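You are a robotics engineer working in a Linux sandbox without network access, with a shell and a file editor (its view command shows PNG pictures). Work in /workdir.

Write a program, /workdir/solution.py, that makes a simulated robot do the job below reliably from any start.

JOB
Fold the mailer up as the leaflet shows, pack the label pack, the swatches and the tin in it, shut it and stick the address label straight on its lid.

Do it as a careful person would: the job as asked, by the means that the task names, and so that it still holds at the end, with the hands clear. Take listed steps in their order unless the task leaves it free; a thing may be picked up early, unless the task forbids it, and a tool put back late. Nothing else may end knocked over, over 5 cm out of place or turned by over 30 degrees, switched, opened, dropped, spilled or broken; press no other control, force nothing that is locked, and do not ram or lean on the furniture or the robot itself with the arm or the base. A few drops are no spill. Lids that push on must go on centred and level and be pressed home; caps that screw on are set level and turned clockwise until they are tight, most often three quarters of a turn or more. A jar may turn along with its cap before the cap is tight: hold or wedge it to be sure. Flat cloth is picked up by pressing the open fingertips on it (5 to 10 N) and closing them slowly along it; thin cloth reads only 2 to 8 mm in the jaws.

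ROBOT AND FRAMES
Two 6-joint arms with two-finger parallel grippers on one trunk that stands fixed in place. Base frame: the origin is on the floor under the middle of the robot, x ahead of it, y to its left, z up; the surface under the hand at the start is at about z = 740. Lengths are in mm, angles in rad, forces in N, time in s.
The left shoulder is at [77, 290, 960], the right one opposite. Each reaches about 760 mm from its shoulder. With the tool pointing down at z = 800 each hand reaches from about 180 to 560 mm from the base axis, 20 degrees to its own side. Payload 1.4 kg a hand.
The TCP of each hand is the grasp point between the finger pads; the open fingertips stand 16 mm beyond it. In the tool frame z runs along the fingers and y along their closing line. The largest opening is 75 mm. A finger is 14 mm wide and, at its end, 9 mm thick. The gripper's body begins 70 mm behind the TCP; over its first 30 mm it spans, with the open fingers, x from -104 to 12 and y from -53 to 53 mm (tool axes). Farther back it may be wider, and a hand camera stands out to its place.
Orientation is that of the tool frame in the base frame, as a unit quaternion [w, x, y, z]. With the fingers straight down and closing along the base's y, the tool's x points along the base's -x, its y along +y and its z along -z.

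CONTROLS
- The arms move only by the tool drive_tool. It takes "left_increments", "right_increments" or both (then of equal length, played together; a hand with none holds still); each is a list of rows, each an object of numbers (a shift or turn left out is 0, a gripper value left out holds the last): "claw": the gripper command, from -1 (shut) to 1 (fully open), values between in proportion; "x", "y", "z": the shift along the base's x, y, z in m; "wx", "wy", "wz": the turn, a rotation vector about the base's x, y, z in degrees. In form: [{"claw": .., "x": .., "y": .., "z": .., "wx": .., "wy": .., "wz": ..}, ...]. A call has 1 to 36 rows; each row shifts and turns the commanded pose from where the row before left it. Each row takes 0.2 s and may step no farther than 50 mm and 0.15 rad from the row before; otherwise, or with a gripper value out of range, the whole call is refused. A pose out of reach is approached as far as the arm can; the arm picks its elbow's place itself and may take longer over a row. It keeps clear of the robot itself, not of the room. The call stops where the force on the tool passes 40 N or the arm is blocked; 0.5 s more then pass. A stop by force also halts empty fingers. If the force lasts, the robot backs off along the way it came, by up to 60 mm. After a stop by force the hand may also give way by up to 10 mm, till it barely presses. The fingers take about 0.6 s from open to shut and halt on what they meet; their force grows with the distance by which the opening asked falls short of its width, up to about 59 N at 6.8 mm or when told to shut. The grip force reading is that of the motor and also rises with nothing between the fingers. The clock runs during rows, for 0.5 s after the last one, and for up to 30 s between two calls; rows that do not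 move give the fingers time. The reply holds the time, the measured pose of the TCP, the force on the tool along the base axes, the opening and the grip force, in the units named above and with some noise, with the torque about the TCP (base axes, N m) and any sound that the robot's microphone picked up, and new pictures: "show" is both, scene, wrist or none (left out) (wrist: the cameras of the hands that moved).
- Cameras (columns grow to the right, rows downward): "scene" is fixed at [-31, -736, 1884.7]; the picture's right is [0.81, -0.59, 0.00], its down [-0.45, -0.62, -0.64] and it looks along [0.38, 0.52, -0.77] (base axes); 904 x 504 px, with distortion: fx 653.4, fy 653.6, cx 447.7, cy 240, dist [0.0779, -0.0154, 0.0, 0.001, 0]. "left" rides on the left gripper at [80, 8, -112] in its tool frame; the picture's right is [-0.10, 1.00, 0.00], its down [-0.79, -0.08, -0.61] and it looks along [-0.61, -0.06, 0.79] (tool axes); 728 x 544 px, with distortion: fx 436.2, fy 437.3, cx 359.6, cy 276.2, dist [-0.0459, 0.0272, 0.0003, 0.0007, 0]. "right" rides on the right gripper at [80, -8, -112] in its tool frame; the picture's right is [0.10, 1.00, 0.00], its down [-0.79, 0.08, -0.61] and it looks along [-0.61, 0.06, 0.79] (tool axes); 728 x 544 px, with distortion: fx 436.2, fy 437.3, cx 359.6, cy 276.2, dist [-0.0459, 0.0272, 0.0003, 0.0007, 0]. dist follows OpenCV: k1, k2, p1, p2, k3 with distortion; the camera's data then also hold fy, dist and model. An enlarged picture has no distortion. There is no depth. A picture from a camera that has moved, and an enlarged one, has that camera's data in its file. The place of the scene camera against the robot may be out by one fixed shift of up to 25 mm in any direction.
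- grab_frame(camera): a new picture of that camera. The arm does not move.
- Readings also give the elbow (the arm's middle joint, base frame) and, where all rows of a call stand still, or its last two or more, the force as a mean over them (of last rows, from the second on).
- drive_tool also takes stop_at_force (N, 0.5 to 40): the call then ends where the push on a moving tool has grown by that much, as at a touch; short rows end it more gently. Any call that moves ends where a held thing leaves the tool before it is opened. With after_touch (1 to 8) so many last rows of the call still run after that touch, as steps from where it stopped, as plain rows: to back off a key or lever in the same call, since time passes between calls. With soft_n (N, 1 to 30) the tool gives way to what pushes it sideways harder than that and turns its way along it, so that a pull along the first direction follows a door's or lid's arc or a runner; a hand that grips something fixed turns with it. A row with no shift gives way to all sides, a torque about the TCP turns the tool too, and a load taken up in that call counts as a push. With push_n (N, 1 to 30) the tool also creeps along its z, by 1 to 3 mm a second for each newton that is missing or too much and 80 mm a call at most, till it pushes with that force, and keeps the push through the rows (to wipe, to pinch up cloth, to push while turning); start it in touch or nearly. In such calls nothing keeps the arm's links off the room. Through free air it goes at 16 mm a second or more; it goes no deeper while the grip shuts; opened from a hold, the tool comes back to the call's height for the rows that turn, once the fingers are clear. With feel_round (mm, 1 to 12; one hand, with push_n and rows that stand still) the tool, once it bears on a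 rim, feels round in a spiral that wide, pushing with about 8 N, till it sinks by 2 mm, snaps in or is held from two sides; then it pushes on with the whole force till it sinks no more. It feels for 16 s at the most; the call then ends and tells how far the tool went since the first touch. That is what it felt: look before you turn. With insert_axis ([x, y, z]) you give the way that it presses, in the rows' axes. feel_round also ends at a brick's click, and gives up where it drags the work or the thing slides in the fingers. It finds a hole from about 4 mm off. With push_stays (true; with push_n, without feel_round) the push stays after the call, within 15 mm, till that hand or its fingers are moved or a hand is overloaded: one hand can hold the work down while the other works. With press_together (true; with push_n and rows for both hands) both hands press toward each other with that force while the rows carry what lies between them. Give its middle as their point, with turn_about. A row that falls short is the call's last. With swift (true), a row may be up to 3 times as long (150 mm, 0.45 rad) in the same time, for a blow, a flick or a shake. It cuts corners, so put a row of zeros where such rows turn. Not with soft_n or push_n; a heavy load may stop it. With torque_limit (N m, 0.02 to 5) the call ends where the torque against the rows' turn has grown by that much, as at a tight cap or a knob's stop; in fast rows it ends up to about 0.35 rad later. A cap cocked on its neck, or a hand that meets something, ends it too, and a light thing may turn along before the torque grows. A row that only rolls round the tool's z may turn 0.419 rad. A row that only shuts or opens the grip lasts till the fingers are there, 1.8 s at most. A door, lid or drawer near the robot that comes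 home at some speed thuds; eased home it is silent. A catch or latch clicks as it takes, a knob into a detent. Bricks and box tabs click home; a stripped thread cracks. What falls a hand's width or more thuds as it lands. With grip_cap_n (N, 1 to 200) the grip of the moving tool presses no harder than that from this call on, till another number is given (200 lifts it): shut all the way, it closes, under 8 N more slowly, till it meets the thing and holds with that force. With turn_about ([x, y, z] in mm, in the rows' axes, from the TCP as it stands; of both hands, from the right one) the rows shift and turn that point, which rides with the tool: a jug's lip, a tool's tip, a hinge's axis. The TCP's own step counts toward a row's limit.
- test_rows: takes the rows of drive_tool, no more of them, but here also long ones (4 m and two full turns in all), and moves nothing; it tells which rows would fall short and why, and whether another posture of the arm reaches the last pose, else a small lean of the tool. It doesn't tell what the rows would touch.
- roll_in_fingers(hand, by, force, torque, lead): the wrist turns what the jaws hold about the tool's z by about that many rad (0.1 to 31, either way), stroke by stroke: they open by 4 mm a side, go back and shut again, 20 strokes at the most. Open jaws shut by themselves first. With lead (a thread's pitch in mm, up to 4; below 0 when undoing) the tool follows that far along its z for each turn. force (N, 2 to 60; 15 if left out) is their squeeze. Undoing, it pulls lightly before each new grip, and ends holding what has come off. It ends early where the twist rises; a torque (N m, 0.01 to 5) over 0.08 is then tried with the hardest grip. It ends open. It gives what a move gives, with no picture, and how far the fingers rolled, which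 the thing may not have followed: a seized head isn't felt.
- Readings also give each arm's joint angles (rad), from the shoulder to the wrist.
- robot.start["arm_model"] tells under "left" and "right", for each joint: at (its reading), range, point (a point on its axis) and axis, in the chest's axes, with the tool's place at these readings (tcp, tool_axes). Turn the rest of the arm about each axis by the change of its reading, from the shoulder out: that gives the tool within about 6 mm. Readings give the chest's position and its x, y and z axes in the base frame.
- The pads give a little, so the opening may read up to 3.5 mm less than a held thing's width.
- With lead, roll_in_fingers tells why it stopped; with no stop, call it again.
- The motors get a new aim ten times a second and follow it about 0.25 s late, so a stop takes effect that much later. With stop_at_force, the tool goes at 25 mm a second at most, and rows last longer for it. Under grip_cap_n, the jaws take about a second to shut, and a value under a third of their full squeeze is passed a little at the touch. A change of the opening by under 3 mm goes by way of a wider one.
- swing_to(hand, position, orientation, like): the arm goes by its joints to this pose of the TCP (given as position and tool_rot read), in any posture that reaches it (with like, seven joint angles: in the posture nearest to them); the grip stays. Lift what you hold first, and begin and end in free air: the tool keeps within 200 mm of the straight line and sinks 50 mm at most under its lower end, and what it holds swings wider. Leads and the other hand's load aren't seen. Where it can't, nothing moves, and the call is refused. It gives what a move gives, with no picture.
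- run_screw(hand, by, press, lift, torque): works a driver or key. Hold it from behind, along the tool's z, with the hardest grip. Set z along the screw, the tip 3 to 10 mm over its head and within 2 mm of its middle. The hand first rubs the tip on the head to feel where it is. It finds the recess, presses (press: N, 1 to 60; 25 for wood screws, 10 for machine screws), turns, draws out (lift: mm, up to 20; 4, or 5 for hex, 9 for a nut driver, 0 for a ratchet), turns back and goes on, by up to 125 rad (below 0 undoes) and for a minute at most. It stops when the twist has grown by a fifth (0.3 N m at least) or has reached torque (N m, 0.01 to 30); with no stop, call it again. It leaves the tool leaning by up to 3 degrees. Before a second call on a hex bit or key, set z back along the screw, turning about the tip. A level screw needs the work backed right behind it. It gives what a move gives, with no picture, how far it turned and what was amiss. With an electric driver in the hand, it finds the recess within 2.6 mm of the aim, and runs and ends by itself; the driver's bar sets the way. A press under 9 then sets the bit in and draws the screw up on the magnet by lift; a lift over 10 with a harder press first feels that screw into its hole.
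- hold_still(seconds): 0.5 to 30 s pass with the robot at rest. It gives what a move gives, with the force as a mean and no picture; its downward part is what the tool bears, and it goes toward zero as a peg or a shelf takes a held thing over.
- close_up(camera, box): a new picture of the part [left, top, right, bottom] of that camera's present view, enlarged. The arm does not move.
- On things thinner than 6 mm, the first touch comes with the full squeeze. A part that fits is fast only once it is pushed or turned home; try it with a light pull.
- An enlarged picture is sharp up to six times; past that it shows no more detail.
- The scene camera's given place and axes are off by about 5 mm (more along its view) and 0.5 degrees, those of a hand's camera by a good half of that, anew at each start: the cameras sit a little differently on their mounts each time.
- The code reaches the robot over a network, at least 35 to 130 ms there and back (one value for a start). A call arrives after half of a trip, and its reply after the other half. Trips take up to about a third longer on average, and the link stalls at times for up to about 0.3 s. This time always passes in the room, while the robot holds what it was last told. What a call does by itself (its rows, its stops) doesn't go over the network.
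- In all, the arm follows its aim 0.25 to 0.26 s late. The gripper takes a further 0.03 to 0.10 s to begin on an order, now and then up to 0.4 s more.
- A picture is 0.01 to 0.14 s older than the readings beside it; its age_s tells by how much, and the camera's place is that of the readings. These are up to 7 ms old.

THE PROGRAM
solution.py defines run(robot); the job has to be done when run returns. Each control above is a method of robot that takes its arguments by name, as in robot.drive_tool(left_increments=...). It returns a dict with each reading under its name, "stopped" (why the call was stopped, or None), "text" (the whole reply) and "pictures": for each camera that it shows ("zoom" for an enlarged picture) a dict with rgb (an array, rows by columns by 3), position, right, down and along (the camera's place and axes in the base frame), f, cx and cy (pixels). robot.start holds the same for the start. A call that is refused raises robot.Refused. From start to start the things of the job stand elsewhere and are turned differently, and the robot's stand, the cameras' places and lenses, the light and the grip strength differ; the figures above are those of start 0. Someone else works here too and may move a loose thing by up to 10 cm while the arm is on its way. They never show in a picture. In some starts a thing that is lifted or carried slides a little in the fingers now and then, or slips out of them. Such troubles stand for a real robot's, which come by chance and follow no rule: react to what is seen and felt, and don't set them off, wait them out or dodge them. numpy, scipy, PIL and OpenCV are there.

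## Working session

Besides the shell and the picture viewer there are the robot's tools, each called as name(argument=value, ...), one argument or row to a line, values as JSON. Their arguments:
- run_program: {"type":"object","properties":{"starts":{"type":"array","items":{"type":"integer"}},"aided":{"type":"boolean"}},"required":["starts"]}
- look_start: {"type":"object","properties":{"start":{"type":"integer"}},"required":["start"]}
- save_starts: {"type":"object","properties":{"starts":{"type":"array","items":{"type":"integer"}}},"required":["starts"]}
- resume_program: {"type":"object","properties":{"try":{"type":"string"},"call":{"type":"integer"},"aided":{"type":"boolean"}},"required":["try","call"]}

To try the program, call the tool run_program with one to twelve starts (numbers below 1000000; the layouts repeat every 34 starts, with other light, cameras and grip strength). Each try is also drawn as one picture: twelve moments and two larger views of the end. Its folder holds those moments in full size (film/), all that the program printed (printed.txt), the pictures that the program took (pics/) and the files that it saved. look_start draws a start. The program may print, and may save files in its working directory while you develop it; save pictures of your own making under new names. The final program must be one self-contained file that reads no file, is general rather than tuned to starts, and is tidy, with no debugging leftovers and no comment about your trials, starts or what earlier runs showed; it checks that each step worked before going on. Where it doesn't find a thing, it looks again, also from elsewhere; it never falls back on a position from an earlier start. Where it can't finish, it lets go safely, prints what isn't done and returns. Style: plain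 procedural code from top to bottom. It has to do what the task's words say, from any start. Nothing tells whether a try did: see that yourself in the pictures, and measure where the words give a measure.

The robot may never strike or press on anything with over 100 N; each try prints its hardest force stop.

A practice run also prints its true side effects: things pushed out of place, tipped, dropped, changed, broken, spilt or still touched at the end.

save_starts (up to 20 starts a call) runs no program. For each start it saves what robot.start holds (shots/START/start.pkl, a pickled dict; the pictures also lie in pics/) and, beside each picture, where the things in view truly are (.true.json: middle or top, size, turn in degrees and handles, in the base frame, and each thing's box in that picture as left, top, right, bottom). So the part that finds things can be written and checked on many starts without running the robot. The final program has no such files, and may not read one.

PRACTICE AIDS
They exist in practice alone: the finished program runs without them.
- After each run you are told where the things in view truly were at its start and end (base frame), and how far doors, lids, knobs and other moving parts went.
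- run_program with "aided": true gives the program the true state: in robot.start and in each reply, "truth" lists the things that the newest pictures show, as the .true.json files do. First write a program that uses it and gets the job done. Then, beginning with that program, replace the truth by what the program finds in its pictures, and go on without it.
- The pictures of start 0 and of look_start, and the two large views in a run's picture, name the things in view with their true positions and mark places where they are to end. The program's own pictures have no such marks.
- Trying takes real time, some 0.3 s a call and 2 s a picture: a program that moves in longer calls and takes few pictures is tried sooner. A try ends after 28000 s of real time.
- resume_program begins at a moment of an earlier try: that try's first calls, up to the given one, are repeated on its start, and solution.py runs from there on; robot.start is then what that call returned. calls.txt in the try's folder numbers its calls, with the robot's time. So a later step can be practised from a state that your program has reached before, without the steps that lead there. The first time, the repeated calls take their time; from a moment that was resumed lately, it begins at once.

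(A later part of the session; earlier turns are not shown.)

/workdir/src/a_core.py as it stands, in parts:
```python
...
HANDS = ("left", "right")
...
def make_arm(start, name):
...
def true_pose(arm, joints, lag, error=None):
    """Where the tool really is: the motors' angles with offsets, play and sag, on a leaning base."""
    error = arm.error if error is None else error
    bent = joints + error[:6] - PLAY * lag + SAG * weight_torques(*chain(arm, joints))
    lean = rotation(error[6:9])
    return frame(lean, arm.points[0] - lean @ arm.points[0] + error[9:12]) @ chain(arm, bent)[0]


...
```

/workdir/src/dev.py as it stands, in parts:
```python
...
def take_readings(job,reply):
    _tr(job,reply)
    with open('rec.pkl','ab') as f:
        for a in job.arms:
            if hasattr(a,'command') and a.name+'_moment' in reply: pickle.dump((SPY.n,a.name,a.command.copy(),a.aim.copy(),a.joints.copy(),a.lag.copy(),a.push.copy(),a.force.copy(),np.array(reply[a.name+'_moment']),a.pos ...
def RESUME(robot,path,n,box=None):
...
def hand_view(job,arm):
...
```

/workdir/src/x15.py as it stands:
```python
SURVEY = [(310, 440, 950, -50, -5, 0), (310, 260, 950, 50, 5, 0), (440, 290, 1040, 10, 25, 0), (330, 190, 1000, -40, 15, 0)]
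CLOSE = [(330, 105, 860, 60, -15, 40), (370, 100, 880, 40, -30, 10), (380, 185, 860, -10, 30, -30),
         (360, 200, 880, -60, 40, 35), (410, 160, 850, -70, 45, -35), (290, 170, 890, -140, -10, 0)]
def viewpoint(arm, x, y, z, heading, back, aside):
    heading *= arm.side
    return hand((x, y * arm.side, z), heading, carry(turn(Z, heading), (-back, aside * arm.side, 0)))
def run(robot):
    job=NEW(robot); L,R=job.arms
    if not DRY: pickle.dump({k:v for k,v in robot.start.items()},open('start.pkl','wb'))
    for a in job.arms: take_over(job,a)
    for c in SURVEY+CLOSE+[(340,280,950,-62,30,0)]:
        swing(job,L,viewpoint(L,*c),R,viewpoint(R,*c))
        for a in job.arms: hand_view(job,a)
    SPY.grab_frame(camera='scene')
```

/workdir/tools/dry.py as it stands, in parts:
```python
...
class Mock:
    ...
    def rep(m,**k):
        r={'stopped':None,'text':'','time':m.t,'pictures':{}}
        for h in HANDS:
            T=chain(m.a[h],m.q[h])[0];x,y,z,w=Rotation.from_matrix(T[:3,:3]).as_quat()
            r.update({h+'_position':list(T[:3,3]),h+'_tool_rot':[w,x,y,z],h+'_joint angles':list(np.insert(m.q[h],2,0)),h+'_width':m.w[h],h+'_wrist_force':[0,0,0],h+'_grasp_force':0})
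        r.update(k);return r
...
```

run_program(
  starts=[4,13,20,30,9,11,12,10,22,3],
  aided=true,
)

```text
start 4: the program ran to its end; ended at 1 s after 2 calls; force stops 0; side effects: none; picture: runs/078_start4/film.png
truly, at the start (base frame, mm): mailer middle [426.0, 74.0, 741.0], turned 145.0 degrees; label pack middle [492.0, 424.0, 748.0], turned -172.0 degrees; mailer inside top [424.0, 71.0, 743.0], turned 145.0 degrees; swatches middle [351.0, 368.0, 748.0], turned -142.0 degrees; tin middle [315.0, -333.0, 748.0], turned -29.0 degrees; address label middle [476.0, -306.0, 815.0], turned -66.0 degrees; mailer right front ear middle [379.0, 217.0, 741.0], turned to -0.0 degrees (shut 90.0, open 0.0); mailer right wall top middle [291.0, 169.0, 741.0], turned to -0.0 degrees (shut 90.0, open 0.0); mailer right inner wall middle [263.0, 189.0, 741.0], turned to 0.0 degrees (shut 90.0, open 0.0); mailer right outer wall middle [320.0, 149.0, 741.0], turned to -0.0 degrees (shut 90.0, open 0.0); mailer right back ear middle [276.0, 71.0, 741.0], turned to 0.0 degrees (shut 90.0, open 0.0); mailer front wall middle [478.0, 148.0, 741.0], turned to 0.0 degrees (shut 90.0, open 0.0); label feeder middle [503.0, -294.0, 777.0], turned -66.0 degrees; mailer back wall middle [374.0, 0.0, 741.0], turned to -0.0 degrees (shut 90.0, open 0.0); mailer right lid wing middle [232.0, -10.0, 741.0], turned to 0.0 degrees (shut 90.0, open 0.0); mailer left front ear middle [577.0, 77.0, 741.0], turned to -0.0 degrees (shut 90.0, open 0.0)
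truly, at the end (base frame, mm): mailer middle [426.0, 74.0, 741.0], turned 145.0 degrees; label pack middle [492.0, 424.0, 748.0], turned -172.0 degrees; mailer inside top [424.0, 71.0, 743.0], turned 145.0 degrees; swatches middle [351.0, 368.0, 748.0], turned -142.0 degrees; tin middle [315.0, -333.0, 748.0], turned -29.0 degrees; address label middle [476.0, -306.0, 815.0], turned -66.0 degrees; mailer right front ear middle [379.0, 217.0, 741.0], turned to -0.0 degrees (shut 90.0, open 0.0); mailer right wall top middle [291.0, 169.0, 741.0], turned to -0.0 degrees (shut 90.0, open 0.0); mailer right inner wall middle [263.0, 189.0, 741.0], turned to 0.0 degrees (shut 90.0, open 0.0); mailer right outer wall middle [320.0, 149.0, 741.0], turned to -0.0 degrees (shut 90.0, open 0.0); mailer right back ear middle [276.0, 71.0, 741.0], turned to 0.0 degrees (shut 90.0, open 0.0); mailer front wall middle [478.0, 148.0, 741.0], turned to 0.0 degrees (shut 90.0, open 0.0); label feeder middle [503.0, -294.0, 777.0], turned -66.0 degrees; mailer back wall middle [374.0, 0.0, 741.0], turned to -0.0 degrees (shut 90.0, open 0.0); mailer right lid wing middle [232.0, -10.0, 741.0], turned to 0.0 degrees (shut 90.0, open 0.0); mailer left front ear middle [577.0, 77.0, 741.0], turned to -0.0 degrees (shut 90.0, open 0.0)
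truly, parts that move: mailer right front ear turns from 90 (shut) to 0 (open) degrees: -0 at the start, -0 to -0 on the way, -0 at the end; mailer right wall top turns from 90 (shut) to 0 (open) degrees: -0 at the start, -0 to -0 on the way, -0 at the end; mailer right inner wall turns from 90 (shut) to 0 (open) degrees: 0 at the start, 0 to 0 on the way, 0 at the end; mailer right outer wall turns from 90 (shut) to 0 (open) degrees: -0 at the start, -0 to -0 on the way, -0 at the end; mailer right back ear turns from 90 (shut) to 0 (open) degrees: 0 at the start, 0 to 0 on the way, 0 at the end; mailer front wall turns from 90 (shut) to 0 (open) degrees: 0 at the start, 0 to 0 on the way, 0 at the end; mailer back wall turns from 90 (shut) to 0 (open) degrees: -0 at the start, -0 to -0 on the way, -0 at the end; mailer right lid wing turns from 90 (shut) to 0 (open) degrees: 0 at the start, 0 to 0 on the way, 0 at the end

start 13: the program ran to its end; ended at 1 s after 2 calls; force stops 0; side effects: none; picture: runs/078_start13/film.png
truly, at the start (base frame, mm): mailer middle [475.0, 42.0, 741.0], turned 99.0 degrees; label pack middle [368.0, 338.0, 748.0], turned 8.0 degrees; mailer inside top [471.0, 41.0, 743.0], turned 99.0 degrees; swatches middle [490.0, 406.0, 748.0], turned 56.0 degrees; tin middle [364.0, -236.0, 748.0], turned -159.0 degrees; address label middle [497.0, -323.0, 815.0], turned -114.0 degrees; mailer left lid wing middle [315.0, -96.0, 741.0], turned to 0.0 degrees (shut 90.0, open 0.0); mailer left back ear middle [406.0, -92.0, 741.0], turned to 0.0 degrees (shut 90.0, open 0.0); mailer lid middle [297.0, 13.0, 741.0], turned to -0.0 degrees (shut 90.0, open 0.0); mailer right lid wing middle [279.0, 122.0,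 741.0], turned to 0.0 degrees (shut 90.0, open 0.0); mailer right back ear middle [367.0, 147.0, 741.0], turned to 0.0 degrees (shut 90.0, open 0.0); mailer tuck flap middle [213.0, -1.0, 741.0], turned to -0.0 degrees (shut 90.0, open 0.0); mailer back wall middle [385.0, 27.0, 741.0], turned to -0.0 degrees (shut 90.0, open 0.0); mailer left outer wall middle [496.0, -86.0, 741.0], turned to -0.0 degrees (shut 90.0, open 0.0); mailer left wall top middle [501.0, -121.0, 741.0], turned to 0.0 degrees (shut 90.0, open 0.0); mailer right wall top middle [448.0, 205.0, 741.0], turned to 0.0 degrees (shut 90.0, open 0.0)
truly, at the end (base frame, mm): mailer middle [475.0, 42.0, 741.0], turned 99.0 degrees; label pack middle [368.0, 338.0, 748.0], turned 8.0 degrees; mailer inside top [471.0, 41.0, 743.0], turned 99.0 degrees; swatches middle [490.0, 406.0, 748.0], turned 56.0 degrees; tin middle [364.0, -236.0, 748.0], turned -159.0 degrees; address label middle [497.0, -323.0, 815.0], turned -114.0 degrees; mailer left lid wing middle [315.0, -96.0, 741.0], turned to 0.0 degrees (shut 90.0, open 0.0); mailer left back ear middle [406.0, -92.0, 741.0], turned to 0.0 degrees (shut 90.0, open 0.0); mailer lid middle [297.0, 13.0, 741.0], turned to -0.0 degrees (shut 90.0, open 0.0); mailer right lid wing middle [279.0, 122.0, 741.0], turned to 0.0 degrees (shut 90.0, open 0.0); mailer right back ear middle [367.0, 147.0, 741.0], turned to 0.0 degrees (shut 90.0, open 0.0); mailer tuck flap middle [213.0, -1.0, 741.0], turned to -0.0 degrees (shut 90.0, open 0.0); mailer back wall middle [385.0, 27.0, 741.0], turned to -0.0 degrees (shut 90.0, open 0.0); mailer left outer wall middle [496.0, -86.0, 741.0], turned to -0.0 degrees (shut 90.0, open 0.0); mailer left wall top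 middle [501.0, -121.0, 741.0], turned to 0.0 degrees (shut 90.0, open 0.0); mailer right wall top middle [448.0, 205.0, 741.0], turned to 0.0 degrees (shut 90.0, open 0.0)
truly, parts that move: mailer left lid wing turns from 90 (shut) to 0 (open) degrees: 0 at the start, 0 to 0 on the way, 0 at the end; mailer left back ear turns from 90 (shut) to 0 (open) degrees: 0 at the start, 0 to 0 on the way, 0 at the end; mailer lid turns from 90 (shut) to 0 (open) degrees: -0 at the start, -0 to -0 on the way, -0 at the end; mailer right lid wing turns from 90 (shut) to 0 (open) degrees: 0 at the start, 0 to 0 on the way, 0 at the end; mailer right back ear turns from 90 (shut) to 0 (open) degrees: 0 at the start, 0 to 0 on the way, 0 at the end; mailer tuck flap turns from 90 (shut) to 0 (open) degrees: -0 at the start, -0 to -0 on the way, -0 at the end; mailer back wall turns from 90 (shut) to 0 (open) degrees: -0 at the start, -0 to -0 on the way, -0 at the end; mailer left outer wall turns from 90 (shut) to 0 (open) degrees: -0 at the start, -0 to -0 on the way, -0 at the end

start 20: the program ran to its end; ended at 1 s after 2 calls; force stops 0; side effects: none; picture: runs/078_start20/film.png
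truly, at the start (base frame, mm): mailer middle [418.0, 111.0, 741.0], turned -90.0 degrees; label pack middle [442.0, 464.0, 748.0], turned 64.0 degrees; mailer inside top [422.0, 111.0, 743.0], turned -90.0 degrees; swatches middle [354.0, 425.0, 748.0], turned -79.0 degrees; tin middle [679.0, -48.0, 748.0], turned 143.0 degrees; address label middle [494.0, -282.0, 815.0], turned -104.0 degrees; mailer left front ear middle [329.0, 232.0, 741.0], turned to -0.0 degrees (shut 90.0, open 0.0); mailer left wall top middle [418.0, 276.0, 741.0], turned to 0.0 degrees (shut 90.0, open 0.0); mailer left outer wall middle [418.0, 241.0, 741.0], turned to -0.0 degrees (shut 90.0, open 0.0); mailer left inner wall middle [417.0, 310.0, 741.0], turned to 0.0 degrees (shut 90.0, open 0.0); label feeder middle [524.0, -290.0, 777.0], turned -104.0 degrees; mailer front wall middle [328.0, 111.0, 741.0], turned to 0.0 degrees (shut 90.0, open 0.0); mailer left back ear middle [507.0, 233.0, 741.0], turned to 0.0 degrees (shut 90.0, open 0.0); mailer back wall middle [509.0, 112.0, 741.0], turned to -0.0 degrees (shut 90.0, open 0.0); mailer right front ear middle [329.0, -10.0, 741.0], turned to -0.0 degrees (shut 90.0, open 0.0); mailer right inner wall middle [419.0, -88.0, 741.0], turned to 0.0 degrees (shut 90.0, open 0.0)
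truly, at the end (base frame, mm): mailer middle [418.0, 111.0, 741.0], turned -90.0 degrees; label pack middle [442.0, 464.0, 748.0], turned 64.0 degrees; mailer inside top [422.0, 111.0, 743.0], turned -90.0 degrees; swatches middle [354.0, 425.0, 748.0], turned -79.0 degrees; tin middle [679.0, -48.0, 748.0], turned 143.0 degrees; address label middle [494.0, -282.0, 815.0], turned -104.0 degrees; mailer left front ear middle [329.0, 232.0, 741.0], turned to -0.0 degrees (shut 90.0, open 0.0); mailer left wall top middle [418.0, 276.0, 741.0], turned to 0.0 degrees (shut 90.0, open 0.0); mailer left outer wall middle [418.0, 241.0, 741.0], turned to -0.0 degrees (shut 90.0, open 0.0); mailer left inner wall middle [417.0, 310.0, 741.0], turned to 0.0 degrees (shut 90.0, open 0.0); label feeder middle [524.0, -290.0, 777.0], turned -104.0 degrees; mailer front wall middle [328.0, 111.0, 741.0], turned to 0.0 degrees (shut 90.0, open 0.0); mailer left back ear middle [507.0, 233.0, 741.0], turned to 0.0 degrees (shut 90.0, open 0.0); mailer back wall middle [509.0, 112.0, 741.0], turned to -0.0 degrees (shut 90.0, open 0.0); mailer right front ear middle [329.0, -10.0, 741.0], turned to -0.0 degrees (shut 90.0, open 0.0); mailer right inner wall middle [419.0, -88.0, 741.0], turned to 0.0 degrees (shut 90.0, open 0.0)
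truly, parts that move: mailer left front ear turns from 90 (shut) to 0 (open) degrees: -0 at the start, -0 to -0 on the way, -0 at the end; mailer left wall top turns from 90 (shut) to 0 (open) degrees: 0 at the start, 0 to 0 on the way, 0 at the end; mailer left outer wall turns from 90 (shut) to 0 (open) degrees: -0 at the start, -0 to -0 on the way, -0 at the end; mailer left inner wall turns from 90 (shut) to 0 (open) degrees: 0 at the start, 0 to 0 on the way, 0 at the end; mailer front wall turns from 90 (shut) to 0 (open) degrees: 0 at the start, 0 to 0 on the way, 0 at the end; mailer left back ear turns from 90 (shut) to 0 (open) degrees: 0 at the start, 0 to 0 on the way, 0 at the end; mailer back wall turns from 90 (shut) to 0 (open) degrees: -0 at the start, -0 to -0 on the way, -0 at the end; mailer right front ear turns from 90 (shut) to 0 (open) degrees: -0 at the start, -0 to -0 on the way, -0 at the end

start 30: the program ran to its end; ended at 1 s after 2 calls; force stops 0; side effects: none; picture: runs/078_start30/film.png
truly, at the start (base frame, mm): mailer middle [466.0, -32.0, 741.0], turned 9.0 degrees; label pack middle [253.0, 518.0, 748.0], turned 10.0 degrees; mailer inside top [465.0, -28.0, 743.0], turned 9.0 degrees; swatches middle [242.0, 392.0, 748.0], turned -77.0 degrees; tin middle [322.0, -301.0, 748.0], turned 101.0 degrees; address label middle [476.0, -290.0, 815.0], turned -90.0 degrees; mailer left lid wing middle [330.0, 130.0, 741.0], turned to 0.0 degrees (shut 90.0, open 0.0); mailer tuck flap middle [427.0, 230.0, 741.0], turned to -0.0 degrees (shut 90.0, open 0.0); mailer lid middle [439.0, 146.0, 741.0], turned to -0.0 degrees (shut 90.0, open 0.0); mailer left front ear middle [359.0, -138.0, 741.0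], turned to -0.0 degrees (shut 90.0, open 0.0); mailer left wall top middle [303.0, -56.0, 741.0], turned to 0.0 degrees (shut 90.0, open 0.0); mailer left inner wall middle [269.0, -61.0, 741.0], turned to 0.0 degrees (shut 90.0, open 0.0); mailer left outer wall middle [337.0, -51.0, 741.0], turned to -0.0 degrees (shut 90.0, open 0.0); mailer left back ear middle [333.0, 38.0, 741.0], turned to 0.0 degrees (shut 90.0, open 0.0); mailer back wall middle [453.0, 58.0, 741.0], turned to -0.0 degrees (shut 90.0, open 0.0); mailer front wall middle [479.0, -121.0, 741.0], turned to 0.0 degrees (shut 90.0, open 0.0)
truly, at the end (base frame, mm): mailer middle [466.0, -32.0, 741.0], turned 9.0 degrees; label pack middle [253.0, 518.0, 748.0], turned 10.0 degrees; mailer inside top [465.0, -28.0, 743.0], turned 9.0 degrees; swatches middle [242.0, 392.0, 748.0], turned -77.0 degrees; tin middle [322.0, -301.0, 748.0], turned 101.0 degrees; address label middle [476.0, -290.0, 815.0], turned -90.0 degrees; mailer left lid wing middle [330.0, 130.0, 741.0], turned to 0.0 degrees (shut 90.0, open 0.0); mailer tuck flap middle [427.0, 230.0, 741.0], turned to -0.0 degrees (shut 90.0, open 0.0); mailer lid middle [439.0, 146.0, 741.0], turned to -0.0 degrees (shut 90.0, open 0.0); mailer left front ear middle [359.0, -138.0, 741.0], turned to -0.0 degrees (shut 90.0, open 0.0); mailer left wall top middle [303.0, -56.0, 741.0], turned to 0.0 degrees (shut 90.0, open 0.0); mailer left inner wall middle [269.0, -61.0, 741.0], turned to 0.0 degrees (shut 90.0, open 0.0); mailer left outer wall middle [337.0, -51.0, 741.0], turned to -0.0 degrees (shut 90.0, open 0.0); mailer left back ear middle [333.0, 38.0, 741.0], turned to 0.0 degrees (shut 90.0, open 0.0); mailer back wall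 middle [453.0, 58.0, 741.0], turned to -0.0 degrees (shut 90.0, open 0.0); mailer front wall middle [479.0, -121.0, 741.0], turned to 0.0 degrees (shut 90.0, open 0.0)
truly, parts that move: mailer left lid wing turns from 90 (shut) to 0 (open) degrees: 0 at the start, 0 to 0 on the way, 0 at the end; mailer tuck flap turns from 90 (shut) to 0 (open) degrees: -0 at the start, -0 to -0 on the way, -0 at the end; mailer lid turns from 90 (shut) to 0 (open) degrees: -0 at the start, -0 to -0 on the way, -0 at the end; mailer left front ear turns from 90 (shut) to 0 (open) degrees: -0 at the start, -0 to -0 on the way, -0 at the end; mailer left wall top turns from 90 (shut) to 0 (open) degrees: 0 at the start, 0 to 0 on the way, 0 at the end; mailer left inner wall turns from 90 (shut) to 0 (open) degrees: 0 at the start, 0 to 0 on the way, 0 at the end; mailer left outer wall turns from 90 (shut) to 0 (open) degrees: -0 at the start, -0 to -0 on the way, -0 at the end; mailer left back ear turns from 90 (shut) to 0 (open) degrees: 0 at the start, 0 to 0 on the way, 0 at the end

start 9: the program ran to its end; ended at 1 s after 2 calls; force stops 0; side effects: none; picture: runs/078_start9/film.png
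truly, at the start (base frame, mm): mailer middle [429.0, 29.0, 741.0], turned 113.0 degrees; label pack middle [491.0, 328.0, 748.0], turned 41.0 degrees; mailer inside top [425.0, 27.0, 743.0], turned 113.0 degrees; swatches middle [392.0, 389.0, 748.0], turned 68.0 degrees; tin middle [267.0, -252.0, 748.0], turned -166.0 degrees; address label middle [394.0, -382.0, 815.0], turned -94.0 degrees; mailer right wall top middle [366.0, 181.0, 741.0], turned to 0.0 degrees (shut 90.0, open 0.0); mailer right outer wall middle [379.0, 149.0, 741.0], turned to -0.0 degrees (shut 90.0, open 0.0); mailer right inner wall middle [353.0, 213.0, 741.0], turned to 0.0 degrees (shut 90.0, open 0.0); mailer right back ear middle [300.0, 106.0, 741.0], turned to 0.0 degrees (shut 90.0, open 0.0); mailer right front ear middle [465.0, 175.0, 741.0], turned to -0.0 degrees (shut 90.0, open 0.0); mailer lid middle [263.0, -40.0, 741.0], turned to -0.0 degrees (shut 90.0, open 0.0); mailer right lid wing middle [221.0, 62.0, 741.0], turned to 0.0 degrees (shut 90.0, open 0.0); mailer tuck flap middle [185.0, -73.0, 741.0], turned to -0.0 degrees (shut 90.0, open 0.0); mailer back wall middle [345.0, -6.0, 741.0], turned to -0.0 degrees (shut 90.0, open 0.0); mailer left lid wing middle [305.0, -142.0, 741.0], turned to 0.0 degrees (shut 90.0, open 0.0)
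truly, at the end (base frame, mm): mailer middle [429.0, 29.0, 741.0], turned 113.0 degrees; label pack middle [491.0, 328.0, 748.0], turned 41.0 degrees; mailer inside top [425.0, 27.0, 743.0], turned 113.0 degrees; swatches middle [392.0, 389.0, 748.0], turned 68.0 degrees; tin middle [267.0, -252.0, 748.0], turned -166.0 degrees; address label middle [394.0, -382.0, 815.0], turned -94.0 degrees; mailer right wall top middle [366.0, 181.0, 741.0], turned to 0.0 degrees (shut 90.0, open 0.0); mailer right outer wall middle [379.0, 149.0, 741.0], turned to -0.0 degrees (shut 90.0, open 0.0); mailer right inner wall middle [353.0, 213.0, 741.0], turned to 0.0 degrees (shut 90.0, open 0.0); mailer right back ear middle [300.0, 106.0, 741.0], turned to 0.0 degrees (shut 90.0, open 0.0); mailer right front ear middle [465.0, 175.0, 741.0], turned to -0.0 degrees (shut 90.0, open 0.0); mailer lid middle [263.0, -40.0, 741.0], turned to -0.0 degrees (shut 90.0, open 0.0); mailer right lid wing middle [221.0, 62.0, 741.0], turned to 0.0 degrees (shut 90.0, open 0.0); mailer tuck flap middle [185.0, -73.0, 741.0], turned to -0.0 degrees (shut 90.0, open 0.0); mailer back wall middle [345.0, -6.0, 741.0], turned to -0.0 degrees (shut 90.0, open 0.0); mailer left lid wing middle [305.0, -142.0, 741.0], turned to 0.0 degrees (shut 90.0, open 0.0)
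truly, parts that move: mailer right wall top turns from 90 (shut) to 0 (open) degrees: 0 at the start, 0 to 0 on the way, 0 at the end; mailer right outer wall turns from 90 (shut) to 0 (open) degrees: -0 at the start, -0 to -0 on the way, -0 at the end; mailer right inner wall turns from 90 (shut) to 0 (open) degrees: 0 at the start, 0 to 0 on the way, 0 at the end; mailer right back ear turns from 90 (shut) to 0 (open) degrees: 0 at the start, 0 to 0 on the way, 0 at the end; mailer right front ear turns from 90 (shut) to 0 (open) degrees: -0 at the start, -0 to -0 on the way, -0 at the end; mailer lid turns from 90 (shut) to 0 (open) degrees: -0 at the start, -0 to -0 on the way, -0 at the end; mailer right lid wing turns from 90 (shut) to 0 (open) degrees: 0 at the start, 0 to 0 on the way, 0 at the end; mailer tuck flap turns from 90 (shut) to 0 (open) degrees: -0 at the start, -0 to -0 on the way, -0 at the end

start 11: the program ran to its end; ended at 1 s after 2 calls; force stops 0; side effects: none; picture: runs/078_start11/film.png
truly, at the start (base frame, mm): mailer middle [441.0, -57.0, 741.0], turned -83.0 degrees; label pack middle [423.0, 314.0, 748.0], turned 87.0 degrees; mailer inside top [445.0, -57.0, 743.0], turned -83.0 degrees; swatches middle [578.0, 320.0, 748.0], turned -114.0 degrees; tin middle [422.0, -369.0, 748.0], turned 1.0 degrees; address label middle [692.0, -259.0, 815.0], turned -72.0 degrees; mailer left front ear middle [338.0, 53.0, 741.0], turned to -0.0 degrees (shut 90.0, open 0.0); mailer left wall top middle [422.0, 106.0, 741.0], turned to 0.0 degrees (shut 90.0, open 0.0); mailer left inner wall middle [418.0, 140.0, 741.0], turned to 0.0 degrees (shut 90.0, open 0.0); mailer left outer wall middle [426.0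, 72.0, 741.0], turned to -0.0 degrees (shut 90.0, open 0.0); mailer right front ear middle [367.0, -188.0, 741.0], turned to -0.0 degrees (shut 90.0, open 0.0); mailer front wall middle [352.0, -68.0, 741.0], turned to -0.0 degrees (shut 90.0, open 0.0); mailer right outer wall middle [457.0, -186.0, 741.0], turned to -0.0 degrees (shut 90.0, open 0.0); mailer left back ear middle [515.0, 74.0, 741.0], turned to 0.0 degrees (shut 90.0, open 0.0); mailer right wall top middle [461.0, -221.0, 741.0], turned to 0.0 degrees (shut 90.0, open 0.0); mailer right inner wall middle [465.0, -255.0, 741.0], turned to 0.0 degrees (shut 90.0, open 0.0)
truly, at the end (base frame, mm): mailer middle [441.0, -57.0, 741.0], turned -83.0 degrees; label pack middle [423.0, 314.0, 748.0], turned 87.0 degrees; mailer inside top [445.0, -57.0, 743.0], turned -83.0 degrees; swatches middle [578.0, 320.0, 748.0], turned -114.0 degrees; tin middle [422.0, -369.0, 748.0], turned 1.0 degrees; address label middle [692.0, -259.0, 815.0], turned -72.0 degrees; mailer left front ear middle [338.0, 53.0, 741.0], turned to -0.0 degrees (shut 90.0, open 0.0); mailer left wall top middle [422.0, 106.0, 741.0], turned to 0.0 degrees (shut 90.0, open 0.0); mailer left inner wall middle [418.0, 140.0, 741.0], turned to 0.0 degrees (shut 90.0, open 0.0); mailer left outer wall middle [426.0, 72.0, 741.0], turned to -0.0 degrees (shut 90.0, open 0.0); mailer right front ear middle [367.0, -188.0, 741.0], turned to -0.0 degrees (shut 90.0, open 0.0); mailer front wall middle [352.0, -68.0, 741.0], turned to -0.0 degrees (shut 90.0, open 0.0); mailer right outer wall middle [457.0, -186.0, 741.0], turned to -0.0 degrees (shut 90.0, open 0.0); mailer left back ear middle [515.0, 74.0, 741.0], turned to 0.0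 degrees (shut 90.0, open 0.0); mailer right wall top middle [461.0, -221.0, 741.0], turned to 0.0 degrees (shut 90.0, open 0.0); mailer right inner wall middle [465.0, -255.0, 741.0], turned to 0.0 degrees (shut 90.0, open 0.0)
truly, parts that move: mailer left front ear turns from 90 (shut) to 0 (open) degrees: -0 at the start, -0 to -0 on the way, -0 at the end; mailer left wall top turns from 90 (shut) to 0 (open) degrees: 0 at the start, 0 to 0 on the way, 0 at the end; mailer left inner wall turns from 90 (shut) to 0 (open) degrees: 0 at the start, 0 to 0 on the way, 0 at the end; mailer left outer wall turns from 90 (shut) to 0 (open) degrees: -0 at the start, -0 to -0 on the way, -0 at the end; mailer right front ear turns from 90 (shut) to 0 (open) degrees: -0 at the start, -0 to -0 on the way, -0 at the end; mailer front wall turns from 90 (shut) to 0 (open) degrees: -0 at the start, -0 to -0 on the way, -0 at the end; mailer right outer wall turns from 90 (shut) to 0 (open) degrees: -0 at the start, -0 to -0 on the way, -0 at the end; mailer left back ear turns from 90 (shut) to 0 (open) degrees: 0 at the start, 0 to 0 on the way, 0 at the end

start 12: the program ran to its end; ended at 1 s after 2 calls; force stops 0; side effects: none; picture: runs/078_start12/film.png
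truly, at the start (base frame, mm): mailer middle [469.0, -168.0, 741.0], turned 42.0 degrees; label pack middle [487.0, 153.0, 748.0], turned 107.0 degrees; mailer inside top [466.0, -165.0, 743.0], turned 42.0 degrees; swatches middle [380.0, 249.0, 748.0], turned -143.0 degrees; tin middle [466.0, -524.0, 748.0], turned -5.0 degrees; address label middle [640.0, -390.0, 815.0], turned -70.0 degrees; mailer tuck flap middle [291.0, 27.0, 741.0], turned to -0.0 degrees (shut 90.0, open 0.0); mailer lid middle [348.0, -36.0, 741.0], turned to -0.0 degrees (shut 90.0, open 0.0); mailer left lid wing middle [266.0, -109.0, 741.0], turned to 0.0 degrees (shut 90.0, open 0.0); mailer right lid wing middle [429.0, 39.0, 741.0], turned to 0.0 degrees (shut 90.0, open 0.0); mailer back wall middle [408.0, -101.0, 741.0], turned to -0.0 degrees (shut 90.0, open 0.0); mailer left back ear middle [319.0, -184.0, 741.0], turned to 0.0 degrees (shut 90.0, open 0.0); mailer right back ear middle [499.0, -21.0, 741.0], turned to 0.0 degrees (shut 90.0, open 0.0); mailer left inner wall middle [322.0, -302.0, 741.0], turned to 0.0 degrees (shut 90.0, open 0.0); mailer left outer wall middle [373.0, -256.0, 741.0], turned to -0.0 degrees (shut 90.0, open 0.0); mailer right outer wall middle [565.0, -81.0, 741.0], turned to -0.0 degrees (shut 90.0, open 0.0)
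truly, at the end (base frame, mm): mailer middle [469.0, -168.0, 741.0], turned 42.0 degrees; label pack middle [487.0, 153.0, 748.0], turned 107.0 degrees; mailer inside top [466.0, -165.0, 743.0], turned 42.0 degrees; swatches middle [380.0, 249.0, 748.0], turned -143.0 degrees; tin middle [466.0, -524.0, 748.0], turned -5.0 degrees; address label middle [640.0, -390.0, 815.0], turned -70.0 degrees; mailer tuck flap middle [291.0, 27.0, 741.0], turned to -0.0 degrees (shut 90.0, open 0.0); mailer lid middle [348.0, -36.0, 741.0], turned to -0.0 degrees (shut 90.0, open 0.0); mailer left lid wing middle [266.0, -109.0, 741.0], turned to 0.0 degrees (shut 90.0, open 0.0); mailer right lid wing middle [429.0, 39.0, 741.0], turned to 0.0 degrees (shut 90.0, open 0.0); mailer back wall middle [408.0, -101.0, 741.0], turned to -0.0 degrees (shut 90.0, open 0.0); mailer left back ear middle [319.0, -184.0, 741.0], turned to 0.0 degrees (shut 90.0, open 0.0); mailer right back ear middle [499.0, -21.0, 741.0], turned to 0.0 degrees (shut 90.0, open 0.0); mailer left inner wall middle [322.0, -302.0, 741.0], turned to 0.0 degrees (shut 90.0, open 0.0); mailer left outer wall middle [373.0, -256.0, 741.0], turned to -0.0 degrees (shut 90.0, open 0.0); mailer right outer wall middle [565.0, -81.0, 741.0], turned to -0.0 degrees (shut 90.0, open 0.0)
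truly, parts that move: mailer tuck flap turns from 90 (shut) to 0 (open) degrees: -0 at the start, -0 to -0 on the way, -0 at the end; mailer lid turns from 90 (shut) to 0 (open) degrees: -0 at the start, -0 to -0 on the way, -0 at the end; mailer left lid wing turns from 90 (shut) to 0 (open) degrees: 0 at the start, 0 to 0 on the way, 0 at the end; mailer right lid wing turns from 90 (shut) to 0 (open) degrees: 0 at the start, 0 to 0 on the way, 0 at the end; mailer back wall turns from 90 (shut) to 0 (open) degrees: -0 at the start, -0 to -0 on the way, -0 at the end; mailer left back ear turns from 90 (shut) to 0 (open) degrees: 0 at the start, 0 to 0 on the way, 0 at the end; mailer right back ear turns from 90 (shut) to 0 (open) degrees: 0 at the start, 0 to 0 on the way, 0 at the end; mailer left inner wall turns from 90 (shut) to 0 (open) degrees: 0 at the start, 0 to 0 on the way, 0 at the end

start 10: the program ran to its end; ended at 1 s after 2 calls; force stops 0; side effects: none; picture: runs/078_start10/film.png
truly, at the start (base frame, mm): mailer middle [293.0, -72.0, 741.0], turned -99.0 degrees; label pack middle [514.0, 242.0, 748.0], turned 31.0 degrees; mailer inside top [297.0, -73.0, 743.0], turned -99.0 degrees; swatches middle [457.0, 159.0, 748.0], turned -9.0 degrees; tin middle [560.0, -284.0, 748.0], turned 165.0 degrees; address label middle [506.0, -445.0, 815.0], turned -80.0 degrees; mailer right inner wall middle [261.0, -269.0, 741.0], turned to 0.0 degrees (shut 90.0, open 0.0); mailer right wall top middle [267.0, -235.0, 741.0], turned to 0.0 degrees (shut 90.0, open 0.0); mailer left inner wall middle [325.0, 124.0, 741.0], turned to 0.0 degrees (shut 90.0, open 0.0); label feeder middle [536.0, -440.0, 777.0], turned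 -80.0 degrees; mailer right outer wall middle [272.0, -201.0, 741.0], turned to -0.0 degrees (shut 90.0, open 0.0); mailer left wall top middle [320.0, 90.0, 741.0], turned to 0.0 degrees (shut 90.0, open 0.0); mailer right back ear middle [362.0, -206.0, 741.0], turned to 0.0 degrees (shut 90.0, open 0.0); mailer right front ear middle [186.0, -177.0, 741.0], turned to -0.0 degrees (shut 90.0, open 0.0); mailer left front ear middle [225.0, 62.0, 741.0], turned to -0.0 degrees (shut 90.0, open 0.0); mailer left outer wall middle [314.0, 56.0, 741.0], turned to -0.0 degrees (shut 90.0, open 0.0)
truly, at the end (base frame, mm): mailer middle [293.0, -72.0, 741.0], turned -99.0 degrees; label pack middle [514.0, 242.0, 748.0], turned 31.0 degrees; mailer inside top [297.0, -73.0, 743.0], turned -99.0 degrees; swatches middle [457.0, 159.0, 748.0], turned -9.0 degrees; tin middle [560.0, -284.0, 748.0], turned 165.0 degrees; address label middle [506.0, -445.0, 815.0], turned -80.0 degrees; mailer right inner wall middle [261.0, -269.0, 741.0], turned to 0.0 degrees (shut 90.0, open 0.0); mailer right wall top middle [267.0, -235.0, 741.0], turned to 0.0 degrees (shut 90.0, open 0.0); mailer left inner wall middle [325.0, 124.0, 741.0], turned to 0.0 degrees (shut 90.0, open 0.0); label feeder middle [536.0, -440.0, 777.0], turned -80.0 degrees; mailer right outer wall middle [272.0, -201.0, 741.0], turned to -0.0 degrees (shut 90.0, open 0.0); mailer left wall top middle [320.0, 90.0, 741.0], turned to 0.0 degrees (shut 90.0, open 0.0); mailer right back ear middle [362.0, -206.0, 741.0], turned to 0.0 degrees (shut 90.0, open 0.0); mailer right front ear middle [186.0, -177.0, 741.0], turned to -0.0 degrees (shut 90.0, open 0.0); mailer left front ear middle [225.0,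 62.0, 741.0], turned to -0.0 degrees (shut 90.0, open 0.0); mailer left outer wall middle [314.0, 56.0, 741.0], turned to -0.0 degrees (shut 90.0, open 0.0)
truly, parts that move: mailer right inner wall turns from 90 (shut) to 0 (open) degrees: 0 at the start, 0 to 0 on the way, 0 at the end; mailer right wall top turns from 90 (shut) to 0 (open) degrees: 0 at the start, 0 to 0 on the way, 0 at the end; mailer left inner wall turns from 90 (shut) to 0 (open) degrees: 0 at the start, 0 to 0 on the way, 0 at the end; mailer right outer wall turns from 90 (shut) to 0 (open) degrees: -0 at the start, -0 to -0 on the way, -0 at the end; mailer left wall top turns from 90 (shut) to 0 (open) degrees: 0 at the start, 0 to 0 on the way, 0 at the end; mailer right back ear turns from 90 (shut) to 0 (open) degrees: 0 at the start, 0 to 0 on the way, 0 at the end; mailer right front ear turns from 90 (shut) to 0 (open) degrees: -0 at the start, -0 to -0 on the way, -0 at the end; mailer left front ear turns from 90 (shut) to 0 (open) degrees: -0 at the start, -0 to -0 on the way, -0 at the end

start 22: the program ran to its end; ended at 1 s after 2 calls; force stops 0; side effects: none; picture: runs/078_start22/film.png
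truly, at the start (base frame, mm): mailer middle [446.0, -28.0, 741.0], turned 153.0 degrees; label pack middle [492.0, 183.0, 748.0], turned -113.0 degrees; mailer inside top [445.0, -32.0, 743.0], turned 153.0 degrees; swatches middle [419.0, 288.0, 748.0], turned 114.0 degrees; tin middle [391.0, -359.0, 748.0], turned -179.0 degrees; address label middle [551.0, -434.0, 815.0], turned -93.0 degrees; mailer right lid wing middle [265.0, -137.0, 741.0], turned to 0.0 degrees (shut 90.0, open 0.0); mailer lid middle [364.0, -187.0, 741.0], turned to -0.0 degrees (shut 90.0, open 0.0); mailer tuck flap middle [324.0, -263.0, 741.0], turned to -0.0 degrees (shut 90.0, open 0.0); mailer right back ear middle [298.0, -51.0, 741.0], turned to 0.0 degrees (shut 90.0, open 0.0); mailer back wall middle [405.0, -109.0, 741.0], turned to -0.0 degrees (shut 90.0, open 0.0); mailer left lid wing middle [461.0, -239.0, 741.0], turned to 0.0 degrees (shut 90.0, open 0.0); mailer right outer wall middle [331.0, 32.0, 741.0], turned to -0.0 degrees (shut 90.0, open 0.0); mailer right wall top middle [300.0, 48.0, 741.0], turned to -0.0 degrees (shut 90.0, open 0.0); mailer left back ear middle [513.0, -163.0, 741.0], turned to 0.0 degrees (shut 90.0, open 0.0); mailer right inner wall middle [270.0, 64.0, 741.0], turned to -0.0 degrees (shut 90.0, open 0.0)
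truly, at the end (base frame, mm): mailer middle [446.0, -28.0, 741.0], turned 153.0 degrees; label pack middle [492.0, 183.0, 748.0], turned -113.0 degrees; mailer inside top [445.0, -32.0, 743.0], turned 153.0 degrees; swatches middle [419.0, 288.0, 748.0], turned 114.0 degrees; tin middle [391.0, -359.0, 748.0], turned -179.0 degrees; address label middle [551.0, -434.0, 815.0], turned -93.0 degrees; mailer right lid wing middle [265.0, -137.0, 741.0], turned to 0.0 degrees (shut 90.0, open 0.0); mailer lid middle [364.0, -187.0, 741.0], turned to -0.0 degrees (shut 90.0, open 0.0); mailer tuck flap middle [324.0, -263.0, 741.0], turned to -0.0 degrees (shut 90.0, open 0.0); mailer right back ear middle [298.0, -51.0, 741.0], turned to 0.0 degrees (shut 90.0, open 0.0); mailer back wall middle [405.0, -109.0, 741.0], turned to -0.0 degrees (shut 90.0, open 0.0); mailer left lid wing middle [461.0, -239.0, 741.0], turned to 0.0 degrees (shut 90.0, open 0.0); mailer right outer wall middle [331.0, 32.0, 741.0], turned to -0.0 degrees (shut 90.0, open 0.0); mailer right wall top middle [300.0, 48.0, 741.0], turned to -0.0 degrees (shut 90.0, open 0.0); mailer left back ear middle [513.0, -163.0, 741.0], turned to 0.0 degrees (shut 90.0, open 0.0); mailer right inner wall middle [270.0, 64.0, 741.0], turned to -0.0 degrees (shut 90.0, open 0.0)
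truly, parts that move: mailer right lid wing turns from 90 (shut) to 0 (open) degrees: 0 at the start, 0 to 0 on the way, 0 at the end; mailer lid turns from 90 (shut) to 0 (open) degrees: -0 at the start, -0 to -0 on the way, -0 at the end; mailer tuck flap turns from 90 (shut) to 0 (open) degrees: -0 at the start, -0 to -0 on the way, -0 at the end; mailer right back ear turns from 90 (shut) to 0 (open) degrees: 0 at the start, 0 to 0 on the way, 0 at the end; mailer back wall turns from 90 (shut) to 0 (open) degrees: -0 at the start, -0 to -0 on the way, -0 at the end; mailer left lid wing turns from 90 (shut) to 0 (open) degrees: 0 at the start, 0 to 0 on the way, 0 at the end; mailer right outer wall turns from 90 (shut) to 0 (open) degrees: -0 at the start, -0 to -0 on the way, -0 at the end; mailer right wall top turns from 90 (shut) to 0 (open) degrees: -0 at the start, -0 to -0 on the way, -0 at the end

start 3: the program ran to its end; ended at 1 s after 2 calls; force stops 0; side effects: none; picture: runs/078_start3/film.png
truly, at the start (base frame, mm): mailer middle [464.0, -72.0, 741.0], turned 20.0 degrees; label pack middle [337.0, 272.0, 748.0], turned -124.0 degrees; mailer inside top [462.0, -68.0, 743.0], turned 20.0 degrees; swatches middle [443.0, 329.0, 748.0], turned 133.0 degrees; tin middle [315.0, -261.0, 748.0], turned -34.0 degrees; address label middle [486.0, -433.0, 815.0], turned -78.0 degrees; mailer left lid wing middle [299.0, 60.0, 741.0], turned to 0.0 degrees (shut 90.0, open 0.0); mailer tuck flap middle [373.0, 177.0, 741.0], turned to -0.0 degrees (shut 90.0, open 0.0); mailer lid middle [403.0, 97.0, 741.0], turned to -0.0 degrees (shut 90.0, open 0.0); mailer left back ear middle [319.0, -29.0, 741.0], turned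 to 0.0 degrees (shut 90.0, open 0.0); mailer back wall middle [433.0, 13.0, 741.0], turned to -0.0 degrees (shut 90.0, open 0.0); mailer left front ear middle [380.0, -197.0, 741.0], turned to -0.0 degrees (shut 90.0, open 0.0); mailer left wall top middle [309.0, -128.0, 741.0], turned to 0.0 degrees (shut 90.0, open 0.0); mailer left inner wall middle [277.0, -140.0, 741.0], turned to 0.0 degrees (shut 90.0, open 0.0); mailer left outer wall middle [342.0, -116.0, 741.0], turned to -0.0 degrees (shut 90.0, open 0.0); mailer right lid wing middle [506.0, 135.0, 741.0], turned to 0.0 degrees (shut 90.0, open 0.0)
truly, at the end (base frame, mm): mailer middle [464.0, -72.0, 741.0], turned 20.0 degrees; label pack middle [337.0, 272.0, 748.0], turned -124.0 degrees; mailer inside top [462.0, -68.0, 743.0], turned 20.0 degrees; swatches middle [443.0, 329.0, 748.0], turned 133.0 degrees; tin middle [315.0, -261.0, 748.0], turned -34.0 degrees; address label middle [486.0, -433.0, 815.0], turned -78.0 degrees; mailer left lid wing middle [299.0, 60.0, 741.0], turned to 0.0 degrees (shut 90.0, open 0.0); mailer tuck flap middle [373.0, 177.0, 741.0], turned to -0.0 degrees (shut 90.0, open 0.0); mailer lid middle [403.0, 97.0, 741.0], turned to -0.0 degrees (shut 90.0, open 0.0); mailer left back ear middle [319.0, -29.0, 741.0], turned to 0.0 degrees (shut 90.0, open 0.0); mailer back wall middle [433.0, 13.0, 741.0], turned to -0.0 degrees (shut 90.0, open 0.0); mailer left front ear middle [380.0, -197.0, 741.0], turned to -0.0 degrees (shut 90.0, open 0.0); mailer left wall top middle [309.0, -128.0, 741.0], turned to 0.0 degrees (shut 90.0, open 0.0); mailer left inner wall middle [277.0, -140.0, 741.0], turned to 0.0 degrees (shut 90.0, open 0.0); mailer left outer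 wall middle [342.0, -116.0, 741.0], turned to -0.0 degrees (shut 90.0, open 0.0); mailer right lid wing middle [506.0, 135.0, 741.0], turned to 0.0 degrees (shut 90.0, open 0.0)
truly, parts that move: mailer left lid wing turns from 90 (shut) to 0 (open) degrees: 0 at the start, 0 to 0 on the way, 0 at the end; mailer tuck flap turns from 90 (shut) to 0 (open) degrees: -0 at the start, -0 to -0 on the way, -0 at the end; mailer lid turns from 90 (shut) to 0 (open) degrees: -0 at the start, -0 to -0 on the way, -0 at the end; mailer left back ear turns from 90 (shut) to 0 (open) degrees: 0 at the start, 0 to 0 on the way, 0 at the end; mailer back wall turns from 90 (shut) to 0 (open) degrees: -0 at the start, -0 to -0 on the way, -0 at the end; mailer left front ear turns from 90 (shut) to 0 (open) degrees: -0 at the start, -0 to -0 on the way, -0 at the end; mailer left wall top turns from 90 (shut) to 0 (open) degrees: 0 at the start, 0 to 0 on the way, 0 at the end; mailer left inner wall turns from 90 (shut) to 0 (open) degrees: 0 at the start, 0 to 0 on the way, 0 at the end
```

```bash
cd /workdir && cat runs/078_start4/log.txt | cut -c1-400; cat runs/078_start4/calls.txt | cut -c1-200
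```

```text
[1 1s] EXC AttributeError("'types.SimpleNamespace' object has no attribute 'aim'") [('run', 'for a in job.arms: take_over(job,a)'), ('take_over', 'reset_command(job, arm)'), ('reset_command', 'take_readings(job, job.robot.swing_to(hand=arm.nam')]
[2 1s]  box=[426, 74, 741],145,t0
1 0.8 s swing_to
2 0.8 s grab_frame
```

```bash
cd /workdir && python3 - <<'EOF'
s=open('src/dev.py').read()
s=s.replace("if hasattr(a,'command') and","if hasattr(a,'aim') and")
open('src/dev.py','w').write(s)
s=open('tools/dry.py').read()
s=s.replace("h+'_grasp_force':0}","h+'_grasp_force':0,h+'_moment':[0,0,0]}")
open('tools/dry.py','w').write(s)
EOF
./mk x15.py;python3 tools/dry.py 4 2>&1 | grep -E '!!|EXC|time|rror'
```

```text
time 38
```

run_program(
  starts=[30],
  aided=true,
)

```text
start 30: the program ran to its end; ended at 45 s after 36 calls; force stops 0; side effects: none; picture: runs/079_start30/film.png
truly, at the start (base frame, mm): mailer middle [466.0, -32.0, 741.0], turned 9.0 degrees; label pack middle [253.0, 518.0, 748.0], turned 10.0 degrees; mailer inside top [465.0, -28.0, 743.0], turned 9.0 degrees; swatches middle [242.0, 392.0, 748.0], turned -77.0 degrees; tin middle [322.0, -301.0, 748.0], turned 101.0 degrees; address label middle [476.0, -290.0, 815.0], turned -90.0 degrees; mailer left lid wing middle [330.0, 130.0, 741.0], turned to 0.0 degrees (shut 90.0, open 0.0); mailer tuck flap middle [427.0, 230.0, 741.0], turned to -0.0 degrees (shut 90.0, open 0.0); mailer lid middle [439.0, 146.0, 741.0], turned to -0.0 degrees (shut 90.0, open 0.0); mailer left front ear middle [359.0, -138.0, 741.0], turned to -0.0 degrees (shut 90.0, open 0.0); mailer left wall top middle [303.0, -56.0, 741.0], turned to 0.0 degrees (shut 90.0, open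 0.0); mailer left inner wall middle [269.0, -61.0, 741.0], turned to 0.0 degrees (shut 90.0, open 0.0); mailer left outer wall middle [337.0, -51.0, 741.0], turned to -0.0 degrees (shut 90.0, open 0.0); mailer left back ear middle [333.0, 38.0, 741.0], turned to 0.0 degrees (shut 90.0, open 0.0); mailer back wall middle [453.0, 58.0, 741.0], turned to -0.0 degrees (shut 90.0, open 0.0); mailer front wall middle [479.0, -121.0, 741.0], turned to 0.0 degrees (shut 90.0, open 0.0)
truly, at the end (base frame, mm): mailer middle [466.0, -32.0, 741.0], turned 9.0 degrees; label pack middle [253.0, 518.0, 748.0], turned 10.0 degrees; mailer inside top [465.0, -28.0, 743.0], turned 9.0 degrees; swatches middle [242.0, 392.0, 748.0], turned -77.0 degrees; tin middle [322.0, -301.0, 748.0], turned 101.0 degrees; address label middle [476.0, -290.0, 815.0], turned -90.0 degrees; mailer tuck flap middle [427.0, 230.0, 741.0], turned to -0.0 degrees (shut 90.0, open 0.0); label feeder middle [506.0, -290.0, 777.0], turned -90.0 degrees; mailer left front ear middle [359.0, -138.0, 741.0], turned to -0.0 degrees (shut 90.0, open 0.0); mailer left lid wing middle [330.0, 130.0, 741.0], turned to 0.0 degrees (shut 90.0, open 0.0); mailer lid middle [439.0, 146.0, 741.0], turned to -0.0 degrees (shut 90.0, open 0.0); mailer front wall middle [479.0, -121.0, 741.0], turned to 0.0 degrees (shut 90.0, open 0.0); mailer left wall top middle [303.0, -56.0, 741.0], turned to 0.0 degrees (shut 90.0, open 0.0); mailer left outer wall middle [337.0, -51.0, 741.0], turned to -0.0 degrees (shut 90.0, open 0.0); mailer left inner wall middle [269.0, -61.0, 741.0], turned to 0.0 degrees (shut 90.0, open 0.0); mailer right lid wing middle [548.0, 163.0, 741.0], turned to 0.0 degrees (shut 90.0, open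 0.0)
truly, parts that move: mailer left lid wing turns from 90 (shut) to 0 (open) degrees: 0 at the start, 0 to 0 on the way, 0 at the end; mailer tuck flap turns from 90 (shut) to 0 (open) degrees: -0 at the start, -0 to -0 on the way, -0 at the end; mailer lid turns from 90 (shut) to 0 (open) degrees: -0 at the start, -0 to -0 on the way, -0 at the end; mailer left front ear turns from 90 (shut) to 0 (open) degrees: -0 at the start, -0 to -0 on the way, -0 at the end; mailer left wall top turns from 90 (shut) to 0 (open) degrees: 0 at the start, 0 to 0 on the way, 0 at the end; mailer left inner wall turns from 90 (shut) to 0 (open) degrees: 0 at the start, 0 to 0 on the way, 0 at the end; mailer left outer wall turns from 90 (shut) to 0 (open) degrees: -0 at the start, -0 to -0 on the way, -0 at the end; mailer left back ear turns from 90 (shut) to 0 (open) degrees: 0 at the start, 0 to 0 on the way, 0 at the end
```

```bash
cd /workdir && cat > tools/views.py <<'EOF'
"""exec this: loads src, gives load(run) -> (start, job, views)"""
import pickle,glob,sys,time,os,numpy as np
exec(''.join(open(f).read() for f in sorted(glob.glob('/workdir/src/[a-w]_*.py'))))
np.set_printoptions(suppress=True,linewidth=200,precision=1)
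def LOG(*a): print(*a)
def MARK(*a): pass
def records(run):
    f=open(f'/workdir/runs/{run}/views.pkl','rb'); out=[]
    try:
        while 1: out.append(pickle.load(f))
    except EOFError: return out
def mkjob(run):
    st=pickle.load(open(f'/workdir/runs/{run}/start.pkl','rb'))
    return SimpleNamespace(arms=[make_arm(st,n) for n in HANDS],sightings=[],placings=[],clicks=0)
def mkview(job,r,errors=False):
    pic=dict(r['picture'],rgb=cv2.imdecode(r['png'],1))
    for a,s in zip(job.arms,r['arms']):
        a.joints,a.lag,a.width=s['joints'],s['lag'],s['width']; a.aim=a.joints
        if errors: a.error=s['error']
        a.pose=true_pose(a,a.joints,a.lag)
    job.robot=SimpleNamespace(grab_frame=lambda camera:{'pictures':{camera:pic}})
    v=hand_view(job,job.arms[r['name']=='right']); v.rec=r; return v
def sheet(ims,cols,size,path='/workdir/v/a.png'):
    ims=[cv2.resize(i,size,interpolation=cv2.INTER_AREA) for i in ims]; ims+=[ims[0]*0]*(-len(ims)%cols)
    cv2.imwrite(path,np.vstack([np.hstack(ims[i:i+cols]) for i in range(0,len(ims),cols)])[:,:,::-1])
EOF
python3 - <<'EOF'
exec(open('/workdir/tools/views.py').read())
job=mkjob('079_start30'); V=[mkview(job,r) for r in records('079_start30')]
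sheet([v.picture['rgb'] for v in V],6,(260,194))
EOF
cat runs/079_start30/log.txt
```

```text
cat: runs/079_start30/log.txt: No such file or directory
```

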